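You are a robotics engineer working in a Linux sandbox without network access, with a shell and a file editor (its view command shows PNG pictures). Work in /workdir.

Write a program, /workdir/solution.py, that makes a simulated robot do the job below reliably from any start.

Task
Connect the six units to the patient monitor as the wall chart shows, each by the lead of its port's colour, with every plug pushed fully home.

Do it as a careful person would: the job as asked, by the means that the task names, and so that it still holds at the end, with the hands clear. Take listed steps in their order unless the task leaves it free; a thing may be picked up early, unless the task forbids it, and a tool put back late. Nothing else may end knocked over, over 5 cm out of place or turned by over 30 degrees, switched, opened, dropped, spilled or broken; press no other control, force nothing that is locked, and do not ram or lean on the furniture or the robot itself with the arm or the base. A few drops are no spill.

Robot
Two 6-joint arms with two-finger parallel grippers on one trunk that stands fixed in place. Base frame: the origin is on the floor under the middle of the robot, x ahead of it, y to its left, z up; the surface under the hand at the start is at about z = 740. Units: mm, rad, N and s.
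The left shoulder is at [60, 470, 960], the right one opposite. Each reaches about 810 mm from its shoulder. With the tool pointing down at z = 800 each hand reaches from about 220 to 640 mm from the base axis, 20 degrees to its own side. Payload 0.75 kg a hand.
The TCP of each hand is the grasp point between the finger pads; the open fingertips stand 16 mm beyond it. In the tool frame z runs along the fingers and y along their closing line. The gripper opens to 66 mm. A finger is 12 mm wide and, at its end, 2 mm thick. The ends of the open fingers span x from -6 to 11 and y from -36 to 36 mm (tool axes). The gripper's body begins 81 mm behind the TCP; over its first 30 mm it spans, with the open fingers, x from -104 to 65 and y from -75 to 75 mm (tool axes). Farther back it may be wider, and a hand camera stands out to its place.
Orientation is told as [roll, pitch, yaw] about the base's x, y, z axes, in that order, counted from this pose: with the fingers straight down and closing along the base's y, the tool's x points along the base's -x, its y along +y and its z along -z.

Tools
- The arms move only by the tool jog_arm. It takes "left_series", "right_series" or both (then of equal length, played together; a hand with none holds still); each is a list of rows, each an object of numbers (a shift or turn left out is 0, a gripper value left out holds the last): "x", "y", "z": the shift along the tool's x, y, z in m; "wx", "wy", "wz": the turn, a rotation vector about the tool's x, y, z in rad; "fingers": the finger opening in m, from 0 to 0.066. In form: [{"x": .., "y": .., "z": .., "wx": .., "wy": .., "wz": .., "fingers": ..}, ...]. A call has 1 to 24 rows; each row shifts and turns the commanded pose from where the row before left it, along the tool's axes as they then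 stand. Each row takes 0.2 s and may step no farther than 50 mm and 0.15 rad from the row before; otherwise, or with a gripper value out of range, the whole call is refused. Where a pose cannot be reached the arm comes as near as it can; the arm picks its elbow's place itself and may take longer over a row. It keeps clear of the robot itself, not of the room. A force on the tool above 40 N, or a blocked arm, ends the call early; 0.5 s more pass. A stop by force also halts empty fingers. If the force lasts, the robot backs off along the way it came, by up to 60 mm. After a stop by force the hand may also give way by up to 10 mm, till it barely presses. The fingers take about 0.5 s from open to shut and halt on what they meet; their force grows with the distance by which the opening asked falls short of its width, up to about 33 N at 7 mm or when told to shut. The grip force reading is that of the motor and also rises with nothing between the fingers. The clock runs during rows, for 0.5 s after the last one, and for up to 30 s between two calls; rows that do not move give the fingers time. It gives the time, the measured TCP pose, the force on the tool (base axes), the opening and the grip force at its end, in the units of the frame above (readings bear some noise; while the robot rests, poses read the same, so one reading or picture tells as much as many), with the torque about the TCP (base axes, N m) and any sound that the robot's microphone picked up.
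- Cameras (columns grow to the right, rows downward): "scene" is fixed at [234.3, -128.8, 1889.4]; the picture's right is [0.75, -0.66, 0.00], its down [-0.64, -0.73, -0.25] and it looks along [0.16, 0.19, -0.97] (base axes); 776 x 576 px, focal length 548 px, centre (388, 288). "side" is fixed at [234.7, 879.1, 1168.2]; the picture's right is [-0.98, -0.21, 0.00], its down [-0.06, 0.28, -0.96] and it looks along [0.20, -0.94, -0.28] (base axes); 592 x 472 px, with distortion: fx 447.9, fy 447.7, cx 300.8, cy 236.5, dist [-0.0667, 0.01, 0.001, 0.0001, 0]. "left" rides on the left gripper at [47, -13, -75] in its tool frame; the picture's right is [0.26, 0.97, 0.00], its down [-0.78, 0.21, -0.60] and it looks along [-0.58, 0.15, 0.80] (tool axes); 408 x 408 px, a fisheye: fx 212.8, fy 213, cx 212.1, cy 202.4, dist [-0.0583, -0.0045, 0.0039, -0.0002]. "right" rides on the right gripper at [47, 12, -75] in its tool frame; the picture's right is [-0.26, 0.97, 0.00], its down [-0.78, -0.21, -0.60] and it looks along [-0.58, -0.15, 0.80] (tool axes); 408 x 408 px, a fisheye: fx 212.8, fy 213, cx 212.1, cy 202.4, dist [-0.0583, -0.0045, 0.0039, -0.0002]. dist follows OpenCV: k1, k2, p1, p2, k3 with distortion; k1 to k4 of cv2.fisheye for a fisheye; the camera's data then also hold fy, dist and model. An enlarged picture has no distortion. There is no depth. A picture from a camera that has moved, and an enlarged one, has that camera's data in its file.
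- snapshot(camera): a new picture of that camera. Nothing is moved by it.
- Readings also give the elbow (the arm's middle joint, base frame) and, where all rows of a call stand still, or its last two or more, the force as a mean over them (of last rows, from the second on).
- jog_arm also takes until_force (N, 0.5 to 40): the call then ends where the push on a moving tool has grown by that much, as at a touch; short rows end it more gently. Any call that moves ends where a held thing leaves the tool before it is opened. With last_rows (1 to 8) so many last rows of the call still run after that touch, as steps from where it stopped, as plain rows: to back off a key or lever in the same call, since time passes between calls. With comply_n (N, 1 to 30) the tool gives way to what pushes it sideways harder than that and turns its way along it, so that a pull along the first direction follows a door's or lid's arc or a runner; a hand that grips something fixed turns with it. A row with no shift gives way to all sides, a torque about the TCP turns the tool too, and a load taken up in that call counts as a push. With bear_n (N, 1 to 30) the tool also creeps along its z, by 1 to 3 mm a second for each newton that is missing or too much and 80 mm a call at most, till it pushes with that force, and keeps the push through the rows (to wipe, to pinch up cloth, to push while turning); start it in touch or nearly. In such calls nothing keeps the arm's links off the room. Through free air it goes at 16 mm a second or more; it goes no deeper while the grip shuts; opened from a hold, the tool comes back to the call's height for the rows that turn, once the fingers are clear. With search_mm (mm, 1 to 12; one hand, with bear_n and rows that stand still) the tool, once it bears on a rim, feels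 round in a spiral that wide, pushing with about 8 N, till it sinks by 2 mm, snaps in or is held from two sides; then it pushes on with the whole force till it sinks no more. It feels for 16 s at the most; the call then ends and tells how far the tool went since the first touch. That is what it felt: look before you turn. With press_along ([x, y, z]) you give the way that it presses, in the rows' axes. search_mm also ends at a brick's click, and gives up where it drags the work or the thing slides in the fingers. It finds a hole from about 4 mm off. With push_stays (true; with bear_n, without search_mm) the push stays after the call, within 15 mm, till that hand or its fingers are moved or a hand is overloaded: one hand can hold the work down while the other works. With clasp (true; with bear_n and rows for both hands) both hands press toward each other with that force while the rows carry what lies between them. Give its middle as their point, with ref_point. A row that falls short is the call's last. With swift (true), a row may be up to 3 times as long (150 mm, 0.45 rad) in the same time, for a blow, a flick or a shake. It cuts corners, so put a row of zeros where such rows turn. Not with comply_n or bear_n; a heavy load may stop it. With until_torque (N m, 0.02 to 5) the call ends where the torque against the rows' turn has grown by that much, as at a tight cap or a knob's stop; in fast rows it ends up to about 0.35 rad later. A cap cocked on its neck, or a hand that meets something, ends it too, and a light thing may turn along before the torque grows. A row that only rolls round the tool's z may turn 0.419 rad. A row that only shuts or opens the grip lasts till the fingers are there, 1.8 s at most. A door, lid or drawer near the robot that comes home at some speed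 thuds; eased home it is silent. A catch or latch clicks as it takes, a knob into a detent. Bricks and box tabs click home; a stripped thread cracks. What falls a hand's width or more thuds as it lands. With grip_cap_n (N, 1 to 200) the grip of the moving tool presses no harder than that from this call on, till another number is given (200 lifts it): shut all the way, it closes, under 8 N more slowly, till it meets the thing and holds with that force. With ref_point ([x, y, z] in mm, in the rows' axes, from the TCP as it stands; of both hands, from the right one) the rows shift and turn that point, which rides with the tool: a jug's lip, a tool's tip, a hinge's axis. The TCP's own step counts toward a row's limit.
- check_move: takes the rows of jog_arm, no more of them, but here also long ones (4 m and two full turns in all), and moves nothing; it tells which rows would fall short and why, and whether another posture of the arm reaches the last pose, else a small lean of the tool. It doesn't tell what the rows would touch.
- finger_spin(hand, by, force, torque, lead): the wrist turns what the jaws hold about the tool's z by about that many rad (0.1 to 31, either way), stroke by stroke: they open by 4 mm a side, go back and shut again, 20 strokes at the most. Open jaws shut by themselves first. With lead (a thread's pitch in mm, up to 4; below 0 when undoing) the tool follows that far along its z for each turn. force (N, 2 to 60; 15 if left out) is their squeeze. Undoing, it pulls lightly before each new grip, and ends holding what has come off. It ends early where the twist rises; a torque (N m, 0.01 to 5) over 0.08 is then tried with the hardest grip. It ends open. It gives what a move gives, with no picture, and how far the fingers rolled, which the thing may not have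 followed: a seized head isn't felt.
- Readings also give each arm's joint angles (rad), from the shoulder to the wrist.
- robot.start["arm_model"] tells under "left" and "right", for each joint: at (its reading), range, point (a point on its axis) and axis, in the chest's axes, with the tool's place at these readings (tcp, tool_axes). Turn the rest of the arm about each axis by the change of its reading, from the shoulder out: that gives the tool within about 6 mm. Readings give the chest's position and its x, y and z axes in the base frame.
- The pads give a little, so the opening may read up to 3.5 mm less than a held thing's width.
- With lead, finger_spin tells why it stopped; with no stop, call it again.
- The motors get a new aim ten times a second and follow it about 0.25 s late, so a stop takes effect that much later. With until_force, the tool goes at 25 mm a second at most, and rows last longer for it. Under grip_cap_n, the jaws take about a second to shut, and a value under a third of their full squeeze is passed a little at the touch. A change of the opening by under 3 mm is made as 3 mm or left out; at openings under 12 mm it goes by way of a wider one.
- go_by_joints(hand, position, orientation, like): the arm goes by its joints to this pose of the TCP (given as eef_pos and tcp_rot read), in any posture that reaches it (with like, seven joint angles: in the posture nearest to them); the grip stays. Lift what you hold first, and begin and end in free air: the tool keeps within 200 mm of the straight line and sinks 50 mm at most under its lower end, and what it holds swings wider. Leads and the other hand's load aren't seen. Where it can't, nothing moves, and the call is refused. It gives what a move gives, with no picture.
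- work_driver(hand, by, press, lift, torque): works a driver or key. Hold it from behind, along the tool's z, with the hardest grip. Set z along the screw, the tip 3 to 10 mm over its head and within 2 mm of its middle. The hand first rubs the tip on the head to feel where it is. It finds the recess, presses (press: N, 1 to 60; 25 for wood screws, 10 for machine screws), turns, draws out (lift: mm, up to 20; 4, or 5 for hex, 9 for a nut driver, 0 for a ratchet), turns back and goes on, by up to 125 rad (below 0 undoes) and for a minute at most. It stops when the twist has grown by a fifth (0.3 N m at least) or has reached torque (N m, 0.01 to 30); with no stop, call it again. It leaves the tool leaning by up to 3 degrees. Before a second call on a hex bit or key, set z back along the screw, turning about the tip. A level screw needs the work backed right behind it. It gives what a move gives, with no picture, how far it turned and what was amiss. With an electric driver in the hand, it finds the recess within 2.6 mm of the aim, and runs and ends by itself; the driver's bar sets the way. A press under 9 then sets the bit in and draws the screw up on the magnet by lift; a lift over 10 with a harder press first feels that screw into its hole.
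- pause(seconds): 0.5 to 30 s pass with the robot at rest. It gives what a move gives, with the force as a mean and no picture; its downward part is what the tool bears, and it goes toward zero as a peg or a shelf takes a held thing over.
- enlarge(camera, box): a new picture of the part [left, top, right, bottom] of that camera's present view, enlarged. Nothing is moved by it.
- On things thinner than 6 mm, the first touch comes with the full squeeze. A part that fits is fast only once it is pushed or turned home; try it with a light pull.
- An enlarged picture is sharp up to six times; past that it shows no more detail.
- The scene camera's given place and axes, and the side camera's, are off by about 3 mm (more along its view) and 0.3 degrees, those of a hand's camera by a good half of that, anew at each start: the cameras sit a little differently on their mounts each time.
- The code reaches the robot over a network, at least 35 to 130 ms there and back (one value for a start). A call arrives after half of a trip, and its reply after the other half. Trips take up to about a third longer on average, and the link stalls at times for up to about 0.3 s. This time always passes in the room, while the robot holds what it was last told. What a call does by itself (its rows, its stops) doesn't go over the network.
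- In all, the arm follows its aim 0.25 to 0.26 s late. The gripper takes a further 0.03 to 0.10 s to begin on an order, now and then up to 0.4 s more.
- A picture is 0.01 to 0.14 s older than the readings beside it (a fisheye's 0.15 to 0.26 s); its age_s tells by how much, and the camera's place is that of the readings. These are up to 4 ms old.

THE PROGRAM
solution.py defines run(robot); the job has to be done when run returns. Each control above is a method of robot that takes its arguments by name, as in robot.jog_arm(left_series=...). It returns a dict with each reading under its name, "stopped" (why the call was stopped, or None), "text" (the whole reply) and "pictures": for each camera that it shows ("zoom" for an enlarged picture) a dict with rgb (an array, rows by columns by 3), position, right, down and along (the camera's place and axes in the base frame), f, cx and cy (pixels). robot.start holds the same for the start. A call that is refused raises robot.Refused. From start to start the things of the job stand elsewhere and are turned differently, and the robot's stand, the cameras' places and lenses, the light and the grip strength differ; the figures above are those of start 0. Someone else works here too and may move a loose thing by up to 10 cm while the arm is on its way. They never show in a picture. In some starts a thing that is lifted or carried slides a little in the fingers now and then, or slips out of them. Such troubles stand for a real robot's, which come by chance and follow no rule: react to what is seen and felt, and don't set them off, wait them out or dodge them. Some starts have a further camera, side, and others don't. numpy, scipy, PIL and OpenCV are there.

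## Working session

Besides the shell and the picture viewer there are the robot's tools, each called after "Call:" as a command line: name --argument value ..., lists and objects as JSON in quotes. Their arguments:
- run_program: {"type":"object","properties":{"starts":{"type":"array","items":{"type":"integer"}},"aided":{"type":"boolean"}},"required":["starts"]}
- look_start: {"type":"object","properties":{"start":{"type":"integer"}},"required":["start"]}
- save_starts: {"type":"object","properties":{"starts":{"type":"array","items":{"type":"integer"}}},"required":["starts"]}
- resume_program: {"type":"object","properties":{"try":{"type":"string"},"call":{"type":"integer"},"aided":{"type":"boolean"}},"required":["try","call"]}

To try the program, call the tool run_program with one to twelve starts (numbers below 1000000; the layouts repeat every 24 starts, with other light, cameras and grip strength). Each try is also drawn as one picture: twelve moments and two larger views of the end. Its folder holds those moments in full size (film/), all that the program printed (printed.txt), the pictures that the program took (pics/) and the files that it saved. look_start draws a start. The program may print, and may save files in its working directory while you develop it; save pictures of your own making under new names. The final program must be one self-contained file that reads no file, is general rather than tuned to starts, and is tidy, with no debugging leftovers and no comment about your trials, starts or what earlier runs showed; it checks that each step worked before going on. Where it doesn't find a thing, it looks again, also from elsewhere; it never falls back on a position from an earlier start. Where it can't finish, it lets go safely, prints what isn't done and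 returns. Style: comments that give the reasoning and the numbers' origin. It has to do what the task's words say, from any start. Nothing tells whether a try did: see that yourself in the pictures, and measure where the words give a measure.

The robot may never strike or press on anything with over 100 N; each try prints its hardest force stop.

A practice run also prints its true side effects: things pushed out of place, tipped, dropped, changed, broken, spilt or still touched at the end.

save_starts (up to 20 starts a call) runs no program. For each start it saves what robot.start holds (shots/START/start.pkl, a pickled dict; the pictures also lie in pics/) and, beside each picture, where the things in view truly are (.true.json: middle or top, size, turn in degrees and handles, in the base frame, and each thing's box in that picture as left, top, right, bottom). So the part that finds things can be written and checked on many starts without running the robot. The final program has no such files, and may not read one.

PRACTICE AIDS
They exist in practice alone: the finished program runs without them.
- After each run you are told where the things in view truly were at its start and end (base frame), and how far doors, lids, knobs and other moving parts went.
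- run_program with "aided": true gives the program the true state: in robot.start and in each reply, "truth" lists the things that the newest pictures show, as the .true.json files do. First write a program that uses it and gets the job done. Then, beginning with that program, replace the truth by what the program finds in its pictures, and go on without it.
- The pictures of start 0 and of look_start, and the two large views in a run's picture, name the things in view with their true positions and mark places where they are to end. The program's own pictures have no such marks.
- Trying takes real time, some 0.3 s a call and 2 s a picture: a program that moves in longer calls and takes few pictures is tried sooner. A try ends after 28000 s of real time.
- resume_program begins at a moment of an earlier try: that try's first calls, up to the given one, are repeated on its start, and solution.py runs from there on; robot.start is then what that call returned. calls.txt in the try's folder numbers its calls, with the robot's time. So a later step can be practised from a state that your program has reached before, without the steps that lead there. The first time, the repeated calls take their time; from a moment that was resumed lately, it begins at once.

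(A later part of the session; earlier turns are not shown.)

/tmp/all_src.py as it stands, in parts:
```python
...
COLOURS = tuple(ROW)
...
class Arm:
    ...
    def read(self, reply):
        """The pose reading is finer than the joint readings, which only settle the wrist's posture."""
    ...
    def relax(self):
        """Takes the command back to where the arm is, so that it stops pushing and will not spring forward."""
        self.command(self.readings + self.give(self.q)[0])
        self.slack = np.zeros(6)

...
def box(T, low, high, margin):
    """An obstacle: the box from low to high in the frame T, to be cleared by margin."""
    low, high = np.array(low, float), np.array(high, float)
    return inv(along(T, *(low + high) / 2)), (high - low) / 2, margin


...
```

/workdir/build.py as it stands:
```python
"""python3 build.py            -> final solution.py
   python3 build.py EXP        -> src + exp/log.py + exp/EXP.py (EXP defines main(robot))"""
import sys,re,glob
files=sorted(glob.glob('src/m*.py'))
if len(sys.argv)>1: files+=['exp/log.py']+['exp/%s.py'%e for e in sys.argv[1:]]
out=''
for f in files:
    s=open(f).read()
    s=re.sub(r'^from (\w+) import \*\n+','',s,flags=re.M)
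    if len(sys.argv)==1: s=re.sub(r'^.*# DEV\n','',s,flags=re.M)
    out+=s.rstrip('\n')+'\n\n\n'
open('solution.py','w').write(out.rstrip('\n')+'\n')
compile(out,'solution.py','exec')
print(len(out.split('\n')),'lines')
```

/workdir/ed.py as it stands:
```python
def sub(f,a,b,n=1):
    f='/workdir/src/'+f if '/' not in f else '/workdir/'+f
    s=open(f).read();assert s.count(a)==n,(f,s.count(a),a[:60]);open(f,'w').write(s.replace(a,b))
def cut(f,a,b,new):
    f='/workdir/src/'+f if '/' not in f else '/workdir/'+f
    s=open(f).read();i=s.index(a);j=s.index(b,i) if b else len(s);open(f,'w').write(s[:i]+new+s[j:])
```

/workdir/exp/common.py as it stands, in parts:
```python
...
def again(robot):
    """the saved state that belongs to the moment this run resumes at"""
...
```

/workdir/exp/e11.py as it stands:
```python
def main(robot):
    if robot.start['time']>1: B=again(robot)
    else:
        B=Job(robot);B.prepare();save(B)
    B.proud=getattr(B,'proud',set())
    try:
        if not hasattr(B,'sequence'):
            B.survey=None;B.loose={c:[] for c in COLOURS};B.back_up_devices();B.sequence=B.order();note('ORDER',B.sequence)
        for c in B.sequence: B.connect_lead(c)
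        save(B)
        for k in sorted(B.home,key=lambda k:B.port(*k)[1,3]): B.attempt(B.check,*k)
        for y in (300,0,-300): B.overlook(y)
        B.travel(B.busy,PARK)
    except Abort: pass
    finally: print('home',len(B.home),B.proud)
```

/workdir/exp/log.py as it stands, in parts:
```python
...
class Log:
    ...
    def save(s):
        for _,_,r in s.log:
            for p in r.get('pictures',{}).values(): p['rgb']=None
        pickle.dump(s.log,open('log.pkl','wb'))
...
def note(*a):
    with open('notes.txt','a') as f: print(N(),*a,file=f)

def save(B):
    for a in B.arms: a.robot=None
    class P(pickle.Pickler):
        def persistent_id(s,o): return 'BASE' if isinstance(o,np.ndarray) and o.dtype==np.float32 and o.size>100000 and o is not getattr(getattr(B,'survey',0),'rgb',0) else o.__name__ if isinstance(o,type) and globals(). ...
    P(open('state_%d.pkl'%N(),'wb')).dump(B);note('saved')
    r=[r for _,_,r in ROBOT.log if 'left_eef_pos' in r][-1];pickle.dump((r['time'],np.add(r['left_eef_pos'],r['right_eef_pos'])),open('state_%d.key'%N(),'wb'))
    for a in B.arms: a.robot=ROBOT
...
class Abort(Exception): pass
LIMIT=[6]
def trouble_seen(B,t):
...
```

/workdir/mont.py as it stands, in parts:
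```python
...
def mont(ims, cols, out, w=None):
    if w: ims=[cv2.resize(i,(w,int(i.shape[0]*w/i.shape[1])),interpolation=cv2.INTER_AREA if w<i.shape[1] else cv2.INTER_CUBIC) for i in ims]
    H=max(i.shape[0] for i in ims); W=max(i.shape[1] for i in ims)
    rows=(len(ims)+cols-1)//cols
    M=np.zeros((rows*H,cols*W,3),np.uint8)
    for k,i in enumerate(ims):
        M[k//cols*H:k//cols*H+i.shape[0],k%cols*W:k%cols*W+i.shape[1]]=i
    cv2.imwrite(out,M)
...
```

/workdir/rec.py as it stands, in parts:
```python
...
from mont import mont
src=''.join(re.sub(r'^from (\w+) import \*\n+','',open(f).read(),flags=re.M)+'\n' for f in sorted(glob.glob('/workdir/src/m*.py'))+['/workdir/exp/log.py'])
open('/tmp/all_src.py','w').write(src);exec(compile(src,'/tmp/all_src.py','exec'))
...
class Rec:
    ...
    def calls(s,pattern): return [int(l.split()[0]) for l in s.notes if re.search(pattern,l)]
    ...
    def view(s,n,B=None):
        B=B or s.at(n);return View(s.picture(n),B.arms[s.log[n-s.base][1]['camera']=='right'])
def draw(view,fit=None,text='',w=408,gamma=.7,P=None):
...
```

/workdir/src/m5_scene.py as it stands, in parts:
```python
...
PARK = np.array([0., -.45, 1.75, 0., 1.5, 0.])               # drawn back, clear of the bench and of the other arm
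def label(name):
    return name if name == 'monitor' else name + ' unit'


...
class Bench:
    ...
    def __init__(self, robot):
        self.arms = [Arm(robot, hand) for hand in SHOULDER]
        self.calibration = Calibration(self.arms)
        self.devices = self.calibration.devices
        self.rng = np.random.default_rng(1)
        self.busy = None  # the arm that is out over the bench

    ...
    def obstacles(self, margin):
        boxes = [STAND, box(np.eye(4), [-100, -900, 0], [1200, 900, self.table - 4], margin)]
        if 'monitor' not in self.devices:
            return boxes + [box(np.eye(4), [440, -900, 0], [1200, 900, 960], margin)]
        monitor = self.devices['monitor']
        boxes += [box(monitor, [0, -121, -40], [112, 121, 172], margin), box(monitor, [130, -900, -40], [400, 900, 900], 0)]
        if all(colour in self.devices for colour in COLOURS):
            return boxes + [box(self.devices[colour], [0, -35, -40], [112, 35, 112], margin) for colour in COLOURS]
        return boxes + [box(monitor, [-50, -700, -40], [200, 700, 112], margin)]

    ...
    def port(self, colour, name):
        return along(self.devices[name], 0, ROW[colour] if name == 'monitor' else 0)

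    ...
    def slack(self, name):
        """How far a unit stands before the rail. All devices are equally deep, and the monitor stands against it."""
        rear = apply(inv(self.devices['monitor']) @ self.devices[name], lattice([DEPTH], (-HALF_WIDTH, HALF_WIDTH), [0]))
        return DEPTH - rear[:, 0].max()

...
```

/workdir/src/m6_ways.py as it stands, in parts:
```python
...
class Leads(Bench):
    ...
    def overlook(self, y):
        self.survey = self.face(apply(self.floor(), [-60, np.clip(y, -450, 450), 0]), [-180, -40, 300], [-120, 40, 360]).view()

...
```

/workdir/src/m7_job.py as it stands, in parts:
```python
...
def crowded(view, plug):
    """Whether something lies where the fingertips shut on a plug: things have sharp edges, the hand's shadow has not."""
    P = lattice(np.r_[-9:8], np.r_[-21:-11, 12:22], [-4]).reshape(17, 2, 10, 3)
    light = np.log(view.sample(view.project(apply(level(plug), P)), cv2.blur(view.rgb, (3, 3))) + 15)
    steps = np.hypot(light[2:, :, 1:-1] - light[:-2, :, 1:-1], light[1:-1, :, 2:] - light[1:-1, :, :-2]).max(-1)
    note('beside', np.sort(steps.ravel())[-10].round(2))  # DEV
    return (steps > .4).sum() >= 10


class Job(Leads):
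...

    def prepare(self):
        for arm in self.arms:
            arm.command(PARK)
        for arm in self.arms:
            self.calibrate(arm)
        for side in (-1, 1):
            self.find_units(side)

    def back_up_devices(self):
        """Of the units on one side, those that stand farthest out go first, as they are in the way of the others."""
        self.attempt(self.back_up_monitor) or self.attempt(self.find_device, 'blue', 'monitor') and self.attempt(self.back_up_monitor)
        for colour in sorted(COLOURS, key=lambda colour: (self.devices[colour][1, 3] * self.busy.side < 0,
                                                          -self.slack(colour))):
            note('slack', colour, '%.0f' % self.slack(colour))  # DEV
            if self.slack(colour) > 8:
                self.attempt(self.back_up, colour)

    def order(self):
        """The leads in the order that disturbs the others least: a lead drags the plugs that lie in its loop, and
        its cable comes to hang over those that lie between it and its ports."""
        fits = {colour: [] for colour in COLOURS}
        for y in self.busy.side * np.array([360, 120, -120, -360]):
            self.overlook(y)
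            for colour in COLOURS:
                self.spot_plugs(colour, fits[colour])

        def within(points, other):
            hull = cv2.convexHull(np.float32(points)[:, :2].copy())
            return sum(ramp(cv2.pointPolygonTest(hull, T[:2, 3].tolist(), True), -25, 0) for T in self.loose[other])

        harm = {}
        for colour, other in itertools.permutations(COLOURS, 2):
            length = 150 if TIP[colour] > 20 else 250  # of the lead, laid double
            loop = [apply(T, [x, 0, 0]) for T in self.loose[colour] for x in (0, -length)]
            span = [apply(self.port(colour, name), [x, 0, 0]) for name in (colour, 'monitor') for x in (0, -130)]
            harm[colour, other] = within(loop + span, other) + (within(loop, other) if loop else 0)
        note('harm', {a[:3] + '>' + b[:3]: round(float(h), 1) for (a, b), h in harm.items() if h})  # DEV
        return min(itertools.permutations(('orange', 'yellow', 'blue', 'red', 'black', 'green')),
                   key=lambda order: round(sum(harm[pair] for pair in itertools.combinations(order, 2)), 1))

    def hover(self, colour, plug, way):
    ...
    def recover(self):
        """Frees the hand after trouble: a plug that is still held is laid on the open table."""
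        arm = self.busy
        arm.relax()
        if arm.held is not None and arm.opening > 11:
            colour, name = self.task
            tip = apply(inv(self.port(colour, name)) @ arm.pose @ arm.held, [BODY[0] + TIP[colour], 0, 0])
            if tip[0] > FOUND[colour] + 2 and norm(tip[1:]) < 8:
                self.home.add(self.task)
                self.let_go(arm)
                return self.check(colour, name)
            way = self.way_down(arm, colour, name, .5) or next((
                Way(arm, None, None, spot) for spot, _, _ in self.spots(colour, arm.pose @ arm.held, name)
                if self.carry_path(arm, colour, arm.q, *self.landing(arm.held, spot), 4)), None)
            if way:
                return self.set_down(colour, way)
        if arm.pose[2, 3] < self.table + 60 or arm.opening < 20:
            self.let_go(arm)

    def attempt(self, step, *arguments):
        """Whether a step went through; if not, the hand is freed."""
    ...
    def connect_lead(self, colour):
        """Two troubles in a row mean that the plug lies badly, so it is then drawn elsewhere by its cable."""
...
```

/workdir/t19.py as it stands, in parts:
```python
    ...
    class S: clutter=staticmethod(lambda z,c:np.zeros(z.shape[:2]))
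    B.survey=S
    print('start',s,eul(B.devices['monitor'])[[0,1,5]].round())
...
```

```bash
cd /workdir && python3 - <<'E'
from ed import *
sub('m7_job.py','(steps > .4)','(steps > .5)')
cut('m7_job.py','    def prepare(self','        for colour in sorted(COLOURS, key','''    def insist(self, step, *arguments):
        return any(self.attempt(step, *arguments) for _ in range(3))

    def prepare(self):
        """Whether both arms could be calibrated on the monitor; the units are then looked for."""
        for arm in self.arms:
            self.insist(arm.command, PARK)
        if not all(self.insist(self.calibrate, arm) for arm in self.arms):
            return False
        for side in (-1, 1, -1, 1):
            self.attempt(self.find_units, side)
        self.colours = [colour for colour in COLOURS if colour in self.devices]
        save(self)  # DEV
        return True

    def back_up_devices(self):
        """Of the units on one side, those that stand farthest out go first, as they are in the way of the others."""
        for _ in range(2):
            if self.attempt(self.back_up_monitor):
                break
            self.attempt(self.find_device, 'blue', 'monitor')
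''')
sub('m7_job.py','''        for colour in sorted(COLOURS, key=lambda colour: (self.devices[colour][1, 3] * self.busy.side < 0,
                                                          -self.slack(colour))):''','''        for colour in sorted(self.colours, key=lambda colour: (self.devices[colour][1, 3] * self.busy.side < 0,
                                                               -self.slack(colour))):''')
sub('m7_job.py','''    def order(self):
        """The leads in the order''','''    def sort_leads(self):
        """Puts the leads in the order''')
sub('m7_job.py','itertools.permutations(COLOURS, 2)','itertools.permutations(self.colours, 2)')
sub('m7_job.py','''        return min(itertools.permutations(('orange', 'yellow', 'blue', 'red', 'black', 'green')),
                   key=lambda order: round(sum(harm[pair] for pair in itertools.combinations(order, 2)), 1))
''','''        self.colours = min(itertools.permutations(sorted(self.colours, key=USUAL_ORDER.index)),
                           key=lambda order: round(sum(harm[pair] for pair in itertools.combinations(order, 2)), 1))
        note('ORDER', self.colours)  # DEV
''')
sub('m7_job.py','''AIMS =''','''USUAL_ORDER = 'orange', 'yellow', 'blue', 'red', 'black', 'green'  # the short leads end up inside the arcs of the long ones
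AIMS =''')
sub('m7_job.py','''        arm = self.busy
        arm.relax()''','''        arm = self.busy or self.arms[0]
        arm.relax()''')
sub('m5_scene.py','''        if all(colour in self.devices for colour in COLOURS):
            return boxes + [box(self.devices[colour], [0, -35, -40], [112, 35, 112], margin) for colour in COLOURS]''','''        if self.colours:
            return boxes + [box(self.devices[colour], [0, -35, -40], [112, 35, 112], margin) for colour in self.colours]''')
sub('m5_scene.py','''        self.busy = None  # the arm''','''        self.colours = []  # of the units, once they have been looked for
        self.busy = None   # the arm''')
open('src/m7_job.py','a').write('''
    def connect_all(self):
        """A lead may catch on one that is in already, so at the end every plug is looked at once more."""
        for _ in range(3):
            for colour in self.colours:
                self.connect_lead(colour)
            save(self)  # DEV
            for key in sorted(self.home, key=lambda key: -self.busy.side * self.port(*key)[1, 3]):
                self.attempt(self.check, *key)
            if len(self.home) == 2 * len(self.colours) and not self.proud:
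                return

    def finish(self):
        for arm in sorted(self.arms, key=lambda arm: arm is not self.busy):
            if arm.held is not None:
                self.attempt(self.let_go, arm)
            self.insist(self.travel, arm, PARK)
        for colour in COLOURS:
            for name in ('monitor', colour):
                if (colour, name) not in self.home - self.proud:
                    print(f'Not done: the {colour} lead is not home in the {label(name)}.')


def run(robot):
    job = Job(robot)
    if job.prepare():
        job.back_up_devices()
        job.insist(job.sort_leads)
        job.connect_all()
    job.finish()
''')
open('exp/e11.py','w').write('''def main(robot):
    fresh=robot.start['time']<1
    B=Job(robot) if fresh else again(robot)
    B.proud=getattr(B,'proud',set());B.colours=getattr(B,'sequence',None) or B.colours
    try:
        if fresh: B.prepare()
        if B.survey is None: B.back_up_devices();B.insist(B.sort_leads)
        B.connect_all()
        for y in (300,0,-300)[::int(B.busy.side)]: B.overlook(y)
        B.finish()
    except Abort: pass
    finally: print('home',len(B.home),B.proud)
''')
sub('exp/log.py','LIMIT=[6]','LIMIT=[5]')
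s=open('t19.py').read().replace("B.survey=S","B.survey=S;B.colours=COLOURS");open('t19.py','w').write(s)
E
python3 - <<'E'
import cv2,numpy as np,glob
from rec import *
R=Rec('033_start0');ims=[]
for n in R.calls(r'^\d+ (red|blue|yellow|orange|green|black) \d+'):
    if not ims or n!=last: ims.append(draw(R.view(n),None,str(n),408,1));last=n
mont(ims,3,'v/a.png')
E
```

```text
(no output)
```

View /workdir/v/a.png

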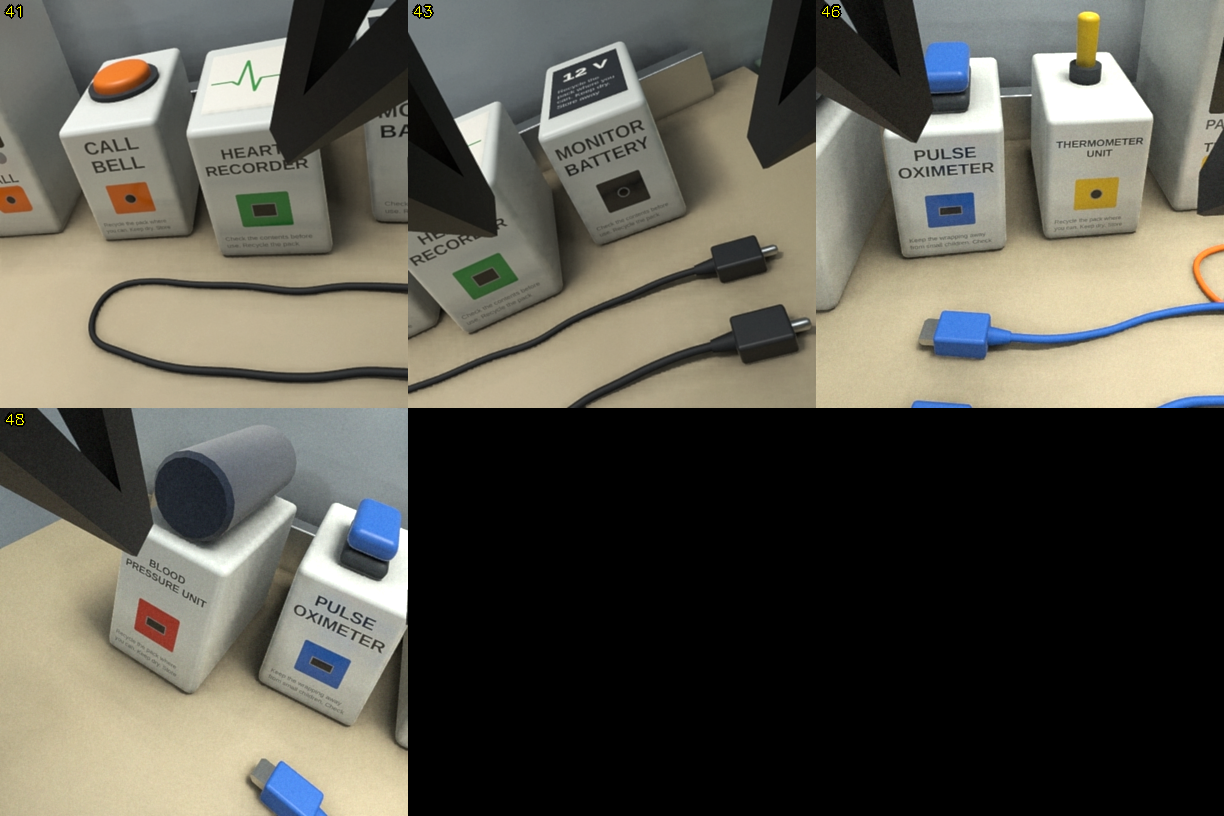

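```bash
cd /workdir && python3 - <<'E'
from ed import *
sub('m5_scene.py','''            return boxes + [box(self.devices[colour], [0, -35, -40], [112, 35, 112], margin) for colour in self.colours]''','''            return boxes + [box(self.devices[c], [0, -35, -40], [112, 35, TOP[c]], margin) for c in self.colours]''')
sub('m5_scene.py','''PARK =''','''TOP = {'red': 116, 'blue': 92, 'yellow': 116, 'orange': 88, 'green': 66, 'black': 66}  # over the port, with cuff or button
PARK =''')
E
python3 build.py common e11; python3 -m pyflakes solution.py 2>/dev/null | head
```

```text
2126 lines
```

Call:
run_program --starts '[0,1,2,3,4,5,8,10]'

```text
start 0: the program ran to its end; ended at 705 s after 451 calls; force stops 0; side effects: none; picture: runs/036_start0/film.png
truly, at the start (base frame, mm): red lead middle [367.0, 210.0, 743.0]; red plug middle [372.0, 341.0, 747.0], turned -7.0 degrees; red plug middle [417.0, 335.0, 747.0], turned -7.0 degrees; blue lead middle [457.0, 209.0, 744.0]; blue plug middle [462.0, 339.0, 747.0], turned -21.0 degrees; blue plug middle [505.0, 323.0, 747.0], turned -21.0 degrees; yellow lead middle [385.0, 20.0, 743.0]; yellow plug middle [348.0, 116.0, 747.0], turned 8.0 degrees; yellow plug middle [394.0, 123.0, 747.0], turned 8.0 degrees; orange lead middle [486.0, 119.0, 743.0]; orange plug middle [439.0, 27.0, 747.0], turned 166.0 degrees; orange plug middle [483.0, 16.0, 747.0], turned 166.0 degrees; green lead middle [263.0, -135.0, 743.0]; green plug middle [282.0, -263.0, 747.0], turned -161.0 degrees; green plug middle [325.0, -248.0, 747.0], turned -161.0 degrees; black lead middle [415.0, -226.0, 743.0]
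truly, at the end (base frame, mm): red lead middle [347.0, 219.0, 743.0]; red plug middle [372.0, 341.0, 747.0], turned -8.0 degrees; red plug middle [416.0, 345.0, 747.0], turned -23.0 degrees; blue lead middle [431.0, 214.0, 743.0]; blue plug middle [462.0, 339.0, 747.0], turned -24.0 degrees; blue plug middle [499.0, 317.0, 747.0], turned -37.0 degrees; yellow lead middle [385.0, 160.0, 773.0]; yellow plug middle [240.0, 198.0, 705.0], turned -33.0 degrees; yellow plug middle [552.0, 125.0, 780.0], turned -122.0 degrees; orange lead middle [417.0, -86.0, 766.0]; orange plug middle [503.0, -153.0, 780.0], turned -100.0 degrees; orange plug middle [522.0, -52.0, 780.0], turned -100.0 degrees; green lead middle [263.0, -135.0, 743.0]; green plug middle [282.0, -263.0, 747.0], turned -161.0 degrees; green plug middle [325.0, -248.0, 747.0], turned -161.0 degrees; black lead middle [414.0, -225.0, 743.0]
174 the fingers shut on 0 mm, not on the orange plug alone
315 the fingers shut on 2 mm, not on the yellow plug alone
340 the fingers shut on 21 mm, not on the yellow plug alone
431 no loose yellow plug was found
450 no loose yellow plug was found
home 3 set()
calls 451 real 1248 s, in calls 1166 s

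start 1: the program ran to its end; ended at 988 s after 707 calls; force stops 1, the hardest at 40 N; side effects: none; picture: runs/036_start1/film.png
truly, at the start (base frame, mm): red lead middle [382.0, 382.0, 743.0]; red plug middle [395.0, 494.0, 747.0], turned 21.0 degrees; red plug middle [438.0, 510.0, 747.0], turned 21.0 degrees; blue lead middle [433.0, 214.0, 743.0]; blue plug middle [384.0, 332.0, 747.0], turned 12.0 degrees; blue plug middle [429.0, 342.0, 747.0], turned 12.0 degrees; yellow lead middle [314.0, 21.0, 743.0]; yellow plug middle [304.0, 120.0, 747.0], turned 0.0 degrees; yellow plug middle [350.0, 120.0, 747.0], turned 0.0 degrees; orange lead middle [366.0, 90.0, 746.0]; orange plug middle [342.0, -10.0, 747.0], turned 180.0 degrees; orange plug middle [388.0, -10.0, 747.0], turned 179.0 degrees; green lead middle [336.0, -294.0, 743.0]; green plug middle [298.0, -416.0, 747.0], turned 168.0 degrees; green plug middle [343.0, -425.0, 747.0], turned 168.0 degrees; black lead middle [373.0, -111.0, 743.0]
truly, at the end (base frame, mm): red lead middle [412.0, 266.0, 764.0]; red plug middle [534.0, 414.0, 780.0], turned -97.0 degrees; red plug middle [493.0, 79.0, 780.0], turned -98.0 degrees; blue lead middle [420.0, 186.0, 767.0]; blue plug middle [517.0, 309.0, 781.0], turned -82.0 degrees; blue plug middle [488.0, 44.0, 780.0], turned -98.0 degrees; yellow lead middle [420.0, 159.0, 763.0]; yellow plug middle [518.0, 204.0, 780.0], turned -97.0 degrees; yellow plug middle [508.0, 113.0, 780.0], turned -97.0 degrees; orange lead middle [393.0, -55.0, 763.0]; orange plug middle [473.0, -127.0, 780.0], turned -112.0 degrees; orange plug middle [484.0, -65.0, 780.0], turned -97.0 degrees; green lead middle [363.0, -109.0, 761.0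]; green plug middle [454.0, -249.0, 780.0], turned -98.0 degrees; green plug middle [486.0, 7.0, 780.0], turned -97.0 degrees; black lead middle [359.0, -184.0, 761.0]
483 something lies under the fingers
506 something lies under the fingers
home 12 set()
calls 707 real 2002 s, in calls 1940 s

start 2: the program ran to its end; ended at 1159 s after 833 calls; force stops 2, the hardest at 40 N; side effects: none; picture: runs/036_start2/film.png
truly, at the start (base frame, mm): red lead middle [306.0, 110.0, 743.0]; red plug middle [221.0, 225.0, 747.0], turned 27.0 degrees; red plug middle [262.0, 246.0, 747.0], turned 27.0 degrees; blue lead middle [335.0, 248.0, 743.0]; blue plug middle [304.0, 372.0, 747.0], turned 4.0 degrees; blue plug middle [350.0, 375.0, 747.0], turned 4.0 degrees; yellow lead middle [370.0, -204.0, 746.0]; yellow plug middle [279.0, -154.0, 747.0], turned 47.0 degrees; yellow plug middle [326.0, -105.0, 747.0], turned 37.0 degrees; orange lead middle [427.0, 49.0, 743.0]; orange plug middle [383.0, -45.0, 747.0], turned 168.0 degrees; orange plug middle [428.0, -54.0, 747.0], turned 168.0 degrees; green lead middle [407.0, -306.0, 744.0]; green plug middle [343.0, -418.0, 747.0], turned 163.0 degrees; green plug middle [390.0, -437.0, 747.0], turned 165.0 degrees; black lead middle [389.0, -240.0, 745.0]
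truly, at the end (base frame, mm): red lead middle [380.0, 163.0, 763.0]; red plug middle [430.0, 355.0, 780.0], turned -72.0 degrees; red plug middle [485.0, 25.0, 779.0], turned -81.0 degrees; blue lead middle [367.0, 101.0, 761.0]; blue plug middle [450.0, 247.0, 780.0], turned -78.0 degrees; blue plug middle [491.0, -10.0, 780.0], turned -82.0 degrees; yellow lead middle [430.0, 38.0, 772.0]; yellow plug middle [470.0, 129.0, 780.0], turned -70.0 degrees; yellow plug middle [490.0, 62.0, 780.0], turned -80.0 degrees; orange lead middle [444.0, -136.0, 769.0]; orange plug middle [530.0, -209.0, 780.0], turned -86.0 degrees; orange plug middle [518.0, -115.0, 780.0], turned -82.0 degrees; green lead middle [455.0, -164.0, 788.0]; green plug middle [541.0, -315.0, 780.0], turned -83.0 degrees; green plug middle [499.0, -46.0, 780.0], turned -80.0 degrees; black lead middle [464.0, -187.0, 774.0]
242 the fingers shut on 2 mm, not on the orange plug alone
385 the yellow port of the yellow unit was not found
485 the red plug is not seen in the fingers
818 the yellow port of the yellow unit was not found
home 12 set()
calls 833 real 2922 s, in calls 2784 s

start 3: the program ran to its end; ended at 1159 s after 860 calls; force stops 1, the hardest at 40 N; side effects: none; picture: runs/036_start3/film.png
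truly, at the start (base frame, mm): red lead middle [441.0, 317.0, 743.0]; red plug middle [392.0, 451.0, 747.0], turned 11.0 degrees; red plug middle [437.0, 460.0, 747.0], turned 11.0 degrees; blue lead middle [474.0, 179.0, 751.0]; blue plug middle [409.0, 266.0, 747.0], turned 25.0 degrees; blue plug middle [451.0, 285.0, 747.0], turned 25.0 degrees; yellow lead middle [246.0, -64.0, 743.0]; yellow plug middle [277.0, 34.0, 747.0], turned -30.0 degrees; yellow plug middle [317.0, 11.0, 747.0], turned -30.0 degrees; orange lead middle [406.0, 131.0, 743.0]; orange plug middle [398.0, 28.0, 747.0], turned -171.0 degrees; orange plug middle [443.0, 35.0, 747.0], turned -171.0 degrees; green lead middle [254.0, -237.0, 743.0]; green plug middle [212.0, -360.0, 747.0], turned 171.0 degrees; green plug middle [258.0, -367.0, 747.0], turned 171.0 degrees; black lead middle [409.0, -137.0, 743.0]
truly, at the end (base frame, mm): red lead middle [420.0, 239.0, 759.0]; red plug middle [550.0, 392.0, 780.0], turned -97.0 degrees; red plug middle [504.0, 60.0, 780.0], turned -99.0 degrees; blue lead middle [442.0, 172.0, 769.0]; blue plug middle [535.0, 282.0, 780.0], turned -97.0 degrees; blue plug middle [499.0, 24.0, 780.0], turned -98.0 degrees; yellow lead middle [429.0, 151.0, 761.0]; yellow plug middle [531.0, 186.0, 780.0], turned -98.0 degrees; yellow plug middle [519.0, 94.0, 780.0], turned -98.0 degrees; orange lead middle [458.0, -151.0, 776.0]; orange plug middle [472.0, -189.0, 780.0], turned -107.0 degrees; orange plug middle [494.0, -84.0, 780.0], turned -98.0 degrees; green lead middle [374.0, -133.0, 761.0]; green plug middle [458.0, -282.0, 780.0], turned -98.0 degrees; green plug middle [496.0, -12.0, 780.0], turned -97.0 degrees; black lead middle [358.0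, -197.0, 758.0]
268 the fingers shut on 19 mm, not on the orange plug alone
688 the fingers shut on 19 mm, not on the orange plug alone
781 the fingers shut on 19 mm, not on the orange plug alone
824 the fingers shut on 18 mm, not on the orange plug alone
Not done: the orange lead is not home in the orange unit.
home 12 {('orange', 'orange')}
calls 860 real 2481 s, in calls 2378 s

start 4: the program ran to its end; ended at 608 s after 337 calls; force stops 0; side effects: none; picture: runs/036_start4/film.png
truly, at the start (base frame, mm): red lead middle [429.0, 318.0, 743.0]; red plug middle [407.0, 459.0, 747.0], turned 0.0 degrees; red plug middle [453.0, 458.0, 747.0], turned 0.0 degrees; blue lead middle [470.0, 209.0, 744.0]; blue plug middle [429.0, 323.0, 747.0], turned 22.0 degrees; blue plug middle [472.0, 341.0, 747.0], turned 22.0 degrees; yellow lead middle [273.0, 20.0, 743.0]; yellow plug middle [271.0, 123.0, 747.0], turned -11.0 degrees; yellow plug middle [316.0, 114.0, 747.0], turned -11.0 degrees; orange lead middle [469.0, 138.0, 746.0]; orange plug middle [406.0, 63.0, 747.0], turned 143.0 degrees; orange plug middle [443.0, 36.0, 747.0], turned 143.0 degrees; green lead middle [252.0, -305.0, 743.0]; green plug middle [210.0, -418.0, 747.0], turned 154.0 degrees; green plug middle [251.0, -438.0, 747.0], turned 154.0 degrees; black lead middle [391.0, -159.0, 743.0]
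truly, at the end (base frame, mm): red lead middle [429.0, 318.0, 743.0]; red plug middle [407.0, 459.0, 747.0], turned 0.0 degrees; red plug middle [453.0, 458.0, 747.0], turned 0.0 degrees; blue lead middle [469.0, 209.0, 744.0]; blue plug middle [429.0, 323.0, 747.0], turned 22.0 degrees; blue plug middle [472.0, 341.0, 747.0], turned 22.0 degrees; yellow lead middle [273.0, 20.0, 743.0]; yellow plug middle [271.0, 123.0, 747.0], turned -11.0 degrees; yellow plug middle [316.0, 114.0, 747.0], turned -11.0 degrees; orange lead middle [388.0, -148.0, 756.0]; orange plug middle [394.0, -187.0, 752.0], turned -148.0 degrees; orange plug middle [467.0, -100.0, 780.0], turned -101.0 degrees; green lead middle [252.0, -305.0, 743.0]; green plug middle [210.0, -418.0, 747.0], turned 154.0 degrees; green plug middle [251.0, -438.0, 747.0], turned 154.0 degrees; black lead middle [396.0, -162.0, 743.0]
228 the orange plug is not seen in the fingers
267 the orange plug lies out of reach
283 the orange lead cannot be taken by its cable
320 no loose orange plug was found
336 the orange lead cannot be taken by its cable
home 1 set()
calls 337 real 1067 s, in calls 887 s

start 5: the program ran to its end; ended at 1087 s after 739 calls; force stops 0; side effects: none; picture: runs/036_start5/film.png
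truly, at the start (base frame, mm): red lead middle [289.0, 230.0, 743.0]; red plug middle [362.0, 353.0, 747.0], turned -40.0 degrees; red plug middle [397.0, 323.0, 747.0], turned -40.0 degrees; blue lead middle [425.0, 260.0, 743.0]; blue plug middle [458.0, 384.0, 747.0], turned -25.0 degrees; blue plug middle [499.0, 365.0, 747.0], turned -25.0 degrees; yellow lead middle [278.0, 4.0, 743.0]; yellow plug middle [297.0, 106.0, 747.0], turned -23.0 degrees; yellow plug middle [339.0, 88.0, 747.0], turned -23.0 degrees; orange lead middle [408.0, 88.0, 743.0]; orange plug middle [388.0, -13.0, 747.0], turned -178.0 degrees; orange plug middle [434.0, -11.0, 747.0], turned -178.0 degrees; green lead middle [343.0, -333.0, 745.0]; green plug middle [284.0, -446.0, 747.0], turned 160.0 degrees; green plug middle [327.0, -462.0, 747.0], turned 160.0 degrees; black lead middle [248.0, -208.0, 743.0]
truly, at the end (base frame, mm): red lead middle [433.0, 249.0, 760.0]; red plug middle [567.0, 406.0, 780.0], turned -95.0 degrees; red plug middle [503.0, 58.0, 780.0], turned -102.0 degrees; blue lead middle [425.0, 180.0, 760.0]; blue plug middle [550.0, 300.0, 780.0], turned -100.0 degrees; blue plug middle [497.0, 23.0, 780.0], turned -102.0 degrees; yellow lead middle [435.0, 158.0, 763.0]; yellow plug middle [539.0, 190.0, 780.0], turned -101.0 degrees; yellow plug middle [521.0, 91.0, 780.0], turned -101.0 degrees; orange lead middle [383.0, -112.0, 761.0]; orange plug middle [469.0, -174.0, 780.0], turned -101.0 degrees; orange plug middle [486.0, -85.0, 780.0], turned -101.0 degrees; green lead middle [384.0, -124.0, 769.0]; green plug middle [444.0, -261.0, 780.0], turned -101.0 degrees; green plug middle [492.0, -13.0, 780.0], turned -101.0 degrees; black lead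 middle [343.0, -183.0, 758.0]
560 no loose green plug was found
581 no loose green plug was found
home 12 set()
calls 739 real 2121 s, in calls 2001 s

start 8: the program ran to its end; ended at 922 s after 598 calls; force stops 4, the hardest at 56 N; side effects: pm call is still touched; picture: runs/036_start8/film.png
truly, at the start (base frame, mm): red lead middle [319.0, 350.0, 743.0]; red plug middle [263.0, 481.0, 747.0], turned 14.0 degrees; red plug middle [308.0, 492.0, 747.0], turned 14.0 degrees; blue lead middle [436.0, 211.0, 743.0]; blue plug middle [372.0, 321.0, 747.0], turned 20.0 degrees; blue plug middle [415.0, 337.0, 747.0], turned 20.0 degrees; yellow lead middle [377.0, -96.0, 743.0]; yellow plug middle [299.0, -28.0, 747.0], turned 36.0 degrees; yellow plug middle [336.0, -1.0, 747.0], turned 36.0 degrees; orange lead middle [476.0, 124.0, 745.0]; orange plug middle [419.0, 41.0, 747.0], turned 152.0 degrees; orange plug middle [459.0, 20.0, 747.0], turned 152.0 degrees; green lead middle [327.0, -215.0, 743.0]; green plug middle [324.0, -345.0, 747.0], turned -171.0 degrees; green plug middle [370.0, -337.0, 747.0], turned -171.0 degrees; black lead middle [511.0, -160.0, 787.0]
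truly, at the end (base frame, mm): red lead middle [372.0, 250.0, 760.0]; red plug middle [463.0, 435.0, 781.0], turned -58.0 degrees; red plug middle [499.0, 113.0, 780.0], turned -85.0 degrees; blue lead middle [386.0, 199.0, 760.0]; blue plug middle [475.0, 343.0, 780.0], turned -83.0 degrees; blue plug middle [503.0, 77.0, 780.0], turned -85.0 degrees; yellow lead middle [422.0, 192.0, 779.0]; yellow plug middle [494.0, 254.0, 780.0], turned -84.0 degrees; yellow plug middle [506.0, 149.0, 780.0], turned -84.0 degrees; orange lead middle [431.0, -89.0, 766.0]; orange plug middle [531.0, -113.0, 780.0], turned -85.0 degrees; orange plug middle [524.0, -30.0, 780.0], turned -84.0 degrees; green lead middle [327.0, -215.0, 743.0]; green plug middle [324.0, -345.0, 747.0], turned -171.0 degrees; green plug middle [370.0, -337.0, 747.0], turned -171.0 degrees; black lead middle [537.0, -153.0, 791.0]
242 something lies under the fingers
319 no loose yellow plug was found
346 no loose yellow plug was found
575 the right arm was stopped: stopped in row 11 (right hand): the force on the tool passed its limit at 56 N (the readings are from after the stop); the commanded pose is now the measured one
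597 the right arm was stopped: stopped in row 12 (right hand): the force on the tool passed its limit at 43 N (the readings are from after the stop); the commanded pose is now the measured one
home 8 set()
calls 598 real 1738 s, in calls 1619 s

start 10: the program ran to its end; ended at 1092 s after 726 calls; force stops 0; side effects: none; picture: runs/036_start10/film.png
truly, at the start (base frame, mm): red lead middle [370.0, 69.0, 744.0]; red plug middle [347.0, 187.0, 747.0], turned -17.0 degrees; red plug middle [392.0, 227.0, 747.0], turned -1.0 degrees; blue lead middle [408.0, 46.0, 744.0]; blue plug middle [430.0, 170.0, 747.0], turned -18.0 degrees; blue plug middle [472.0, 158.0, 747.0], turned -20.0 degrees; yellow lead middle [269.0, -229.0, 743.0]; yellow plug middle [287.0, -127.0, 747.0], turned -23.0 degrees; yellow plug middle [329.0, -145.0, 747.0], turned -22.0 degrees; orange lead middle [455.0, -120.0, 743.0]; orange plug middle [384.0, -195.0, 747.0], turned 150.0 degrees; orange plug middle [424.0, -218.0, 747.0], turned 150.0 degrees; green lead middle [326.0, -481.0, 745.0]; green plug middle [298.0, -596.0, 747.0], turned 178.0 degrees; green plug middle [344.0, -598.0, 747.0], turned 178.0 degrees; black lead middle [350.0, -284.0, 743.0]
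truly, at the end (base frame, mm): red lead middle [445.0, 84.0, 759.0]; red plug middle [577.0, 240.0, 781.0], turned -101.0 degrees; red plug middle [513.0, -86.0, 780.0], turned -101.0 degrees; blue lead middle [430.0, 36.0, 759.0]; blue plug middle [557.0, 140.0, 779.0], turned -99.0 degrees; blue plug middle [505.0, -121.0, 780.0], turned -103.0 degrees; yellow lead middle [443.0, 3.0, 775.0]; yellow plug middle [549.0, 47.0, 780.0], turned -101.0 degrees; yellow plug middle [529.0, -52.0, 780.0], turned -101.0 degrees; orange lead middle [393.0, -247.0, 760.0]; orange plug middle [475.0, -318.0, 780.0], turned -102.0 degrees; orange plug middle [494.0, -229.0, 780.0], turned -101.0 degrees; green lead middle [370.0, -258.0, 757.0]; green plug middle [443.0, -417.0, 780.0], turned -115.0 degrees; green plug middle [500.0, -157.0, 780.0], turned -101.0 degrees; black lead middle [371.0, -346.0, 761.0]
196 the fingers shut on 2 mm, not on the orange plug alone
449 the fingers shut on 2 mm, not on the red plug alone
home 12 set()
calls 726 real 2283 s, in calls 2204 s
```

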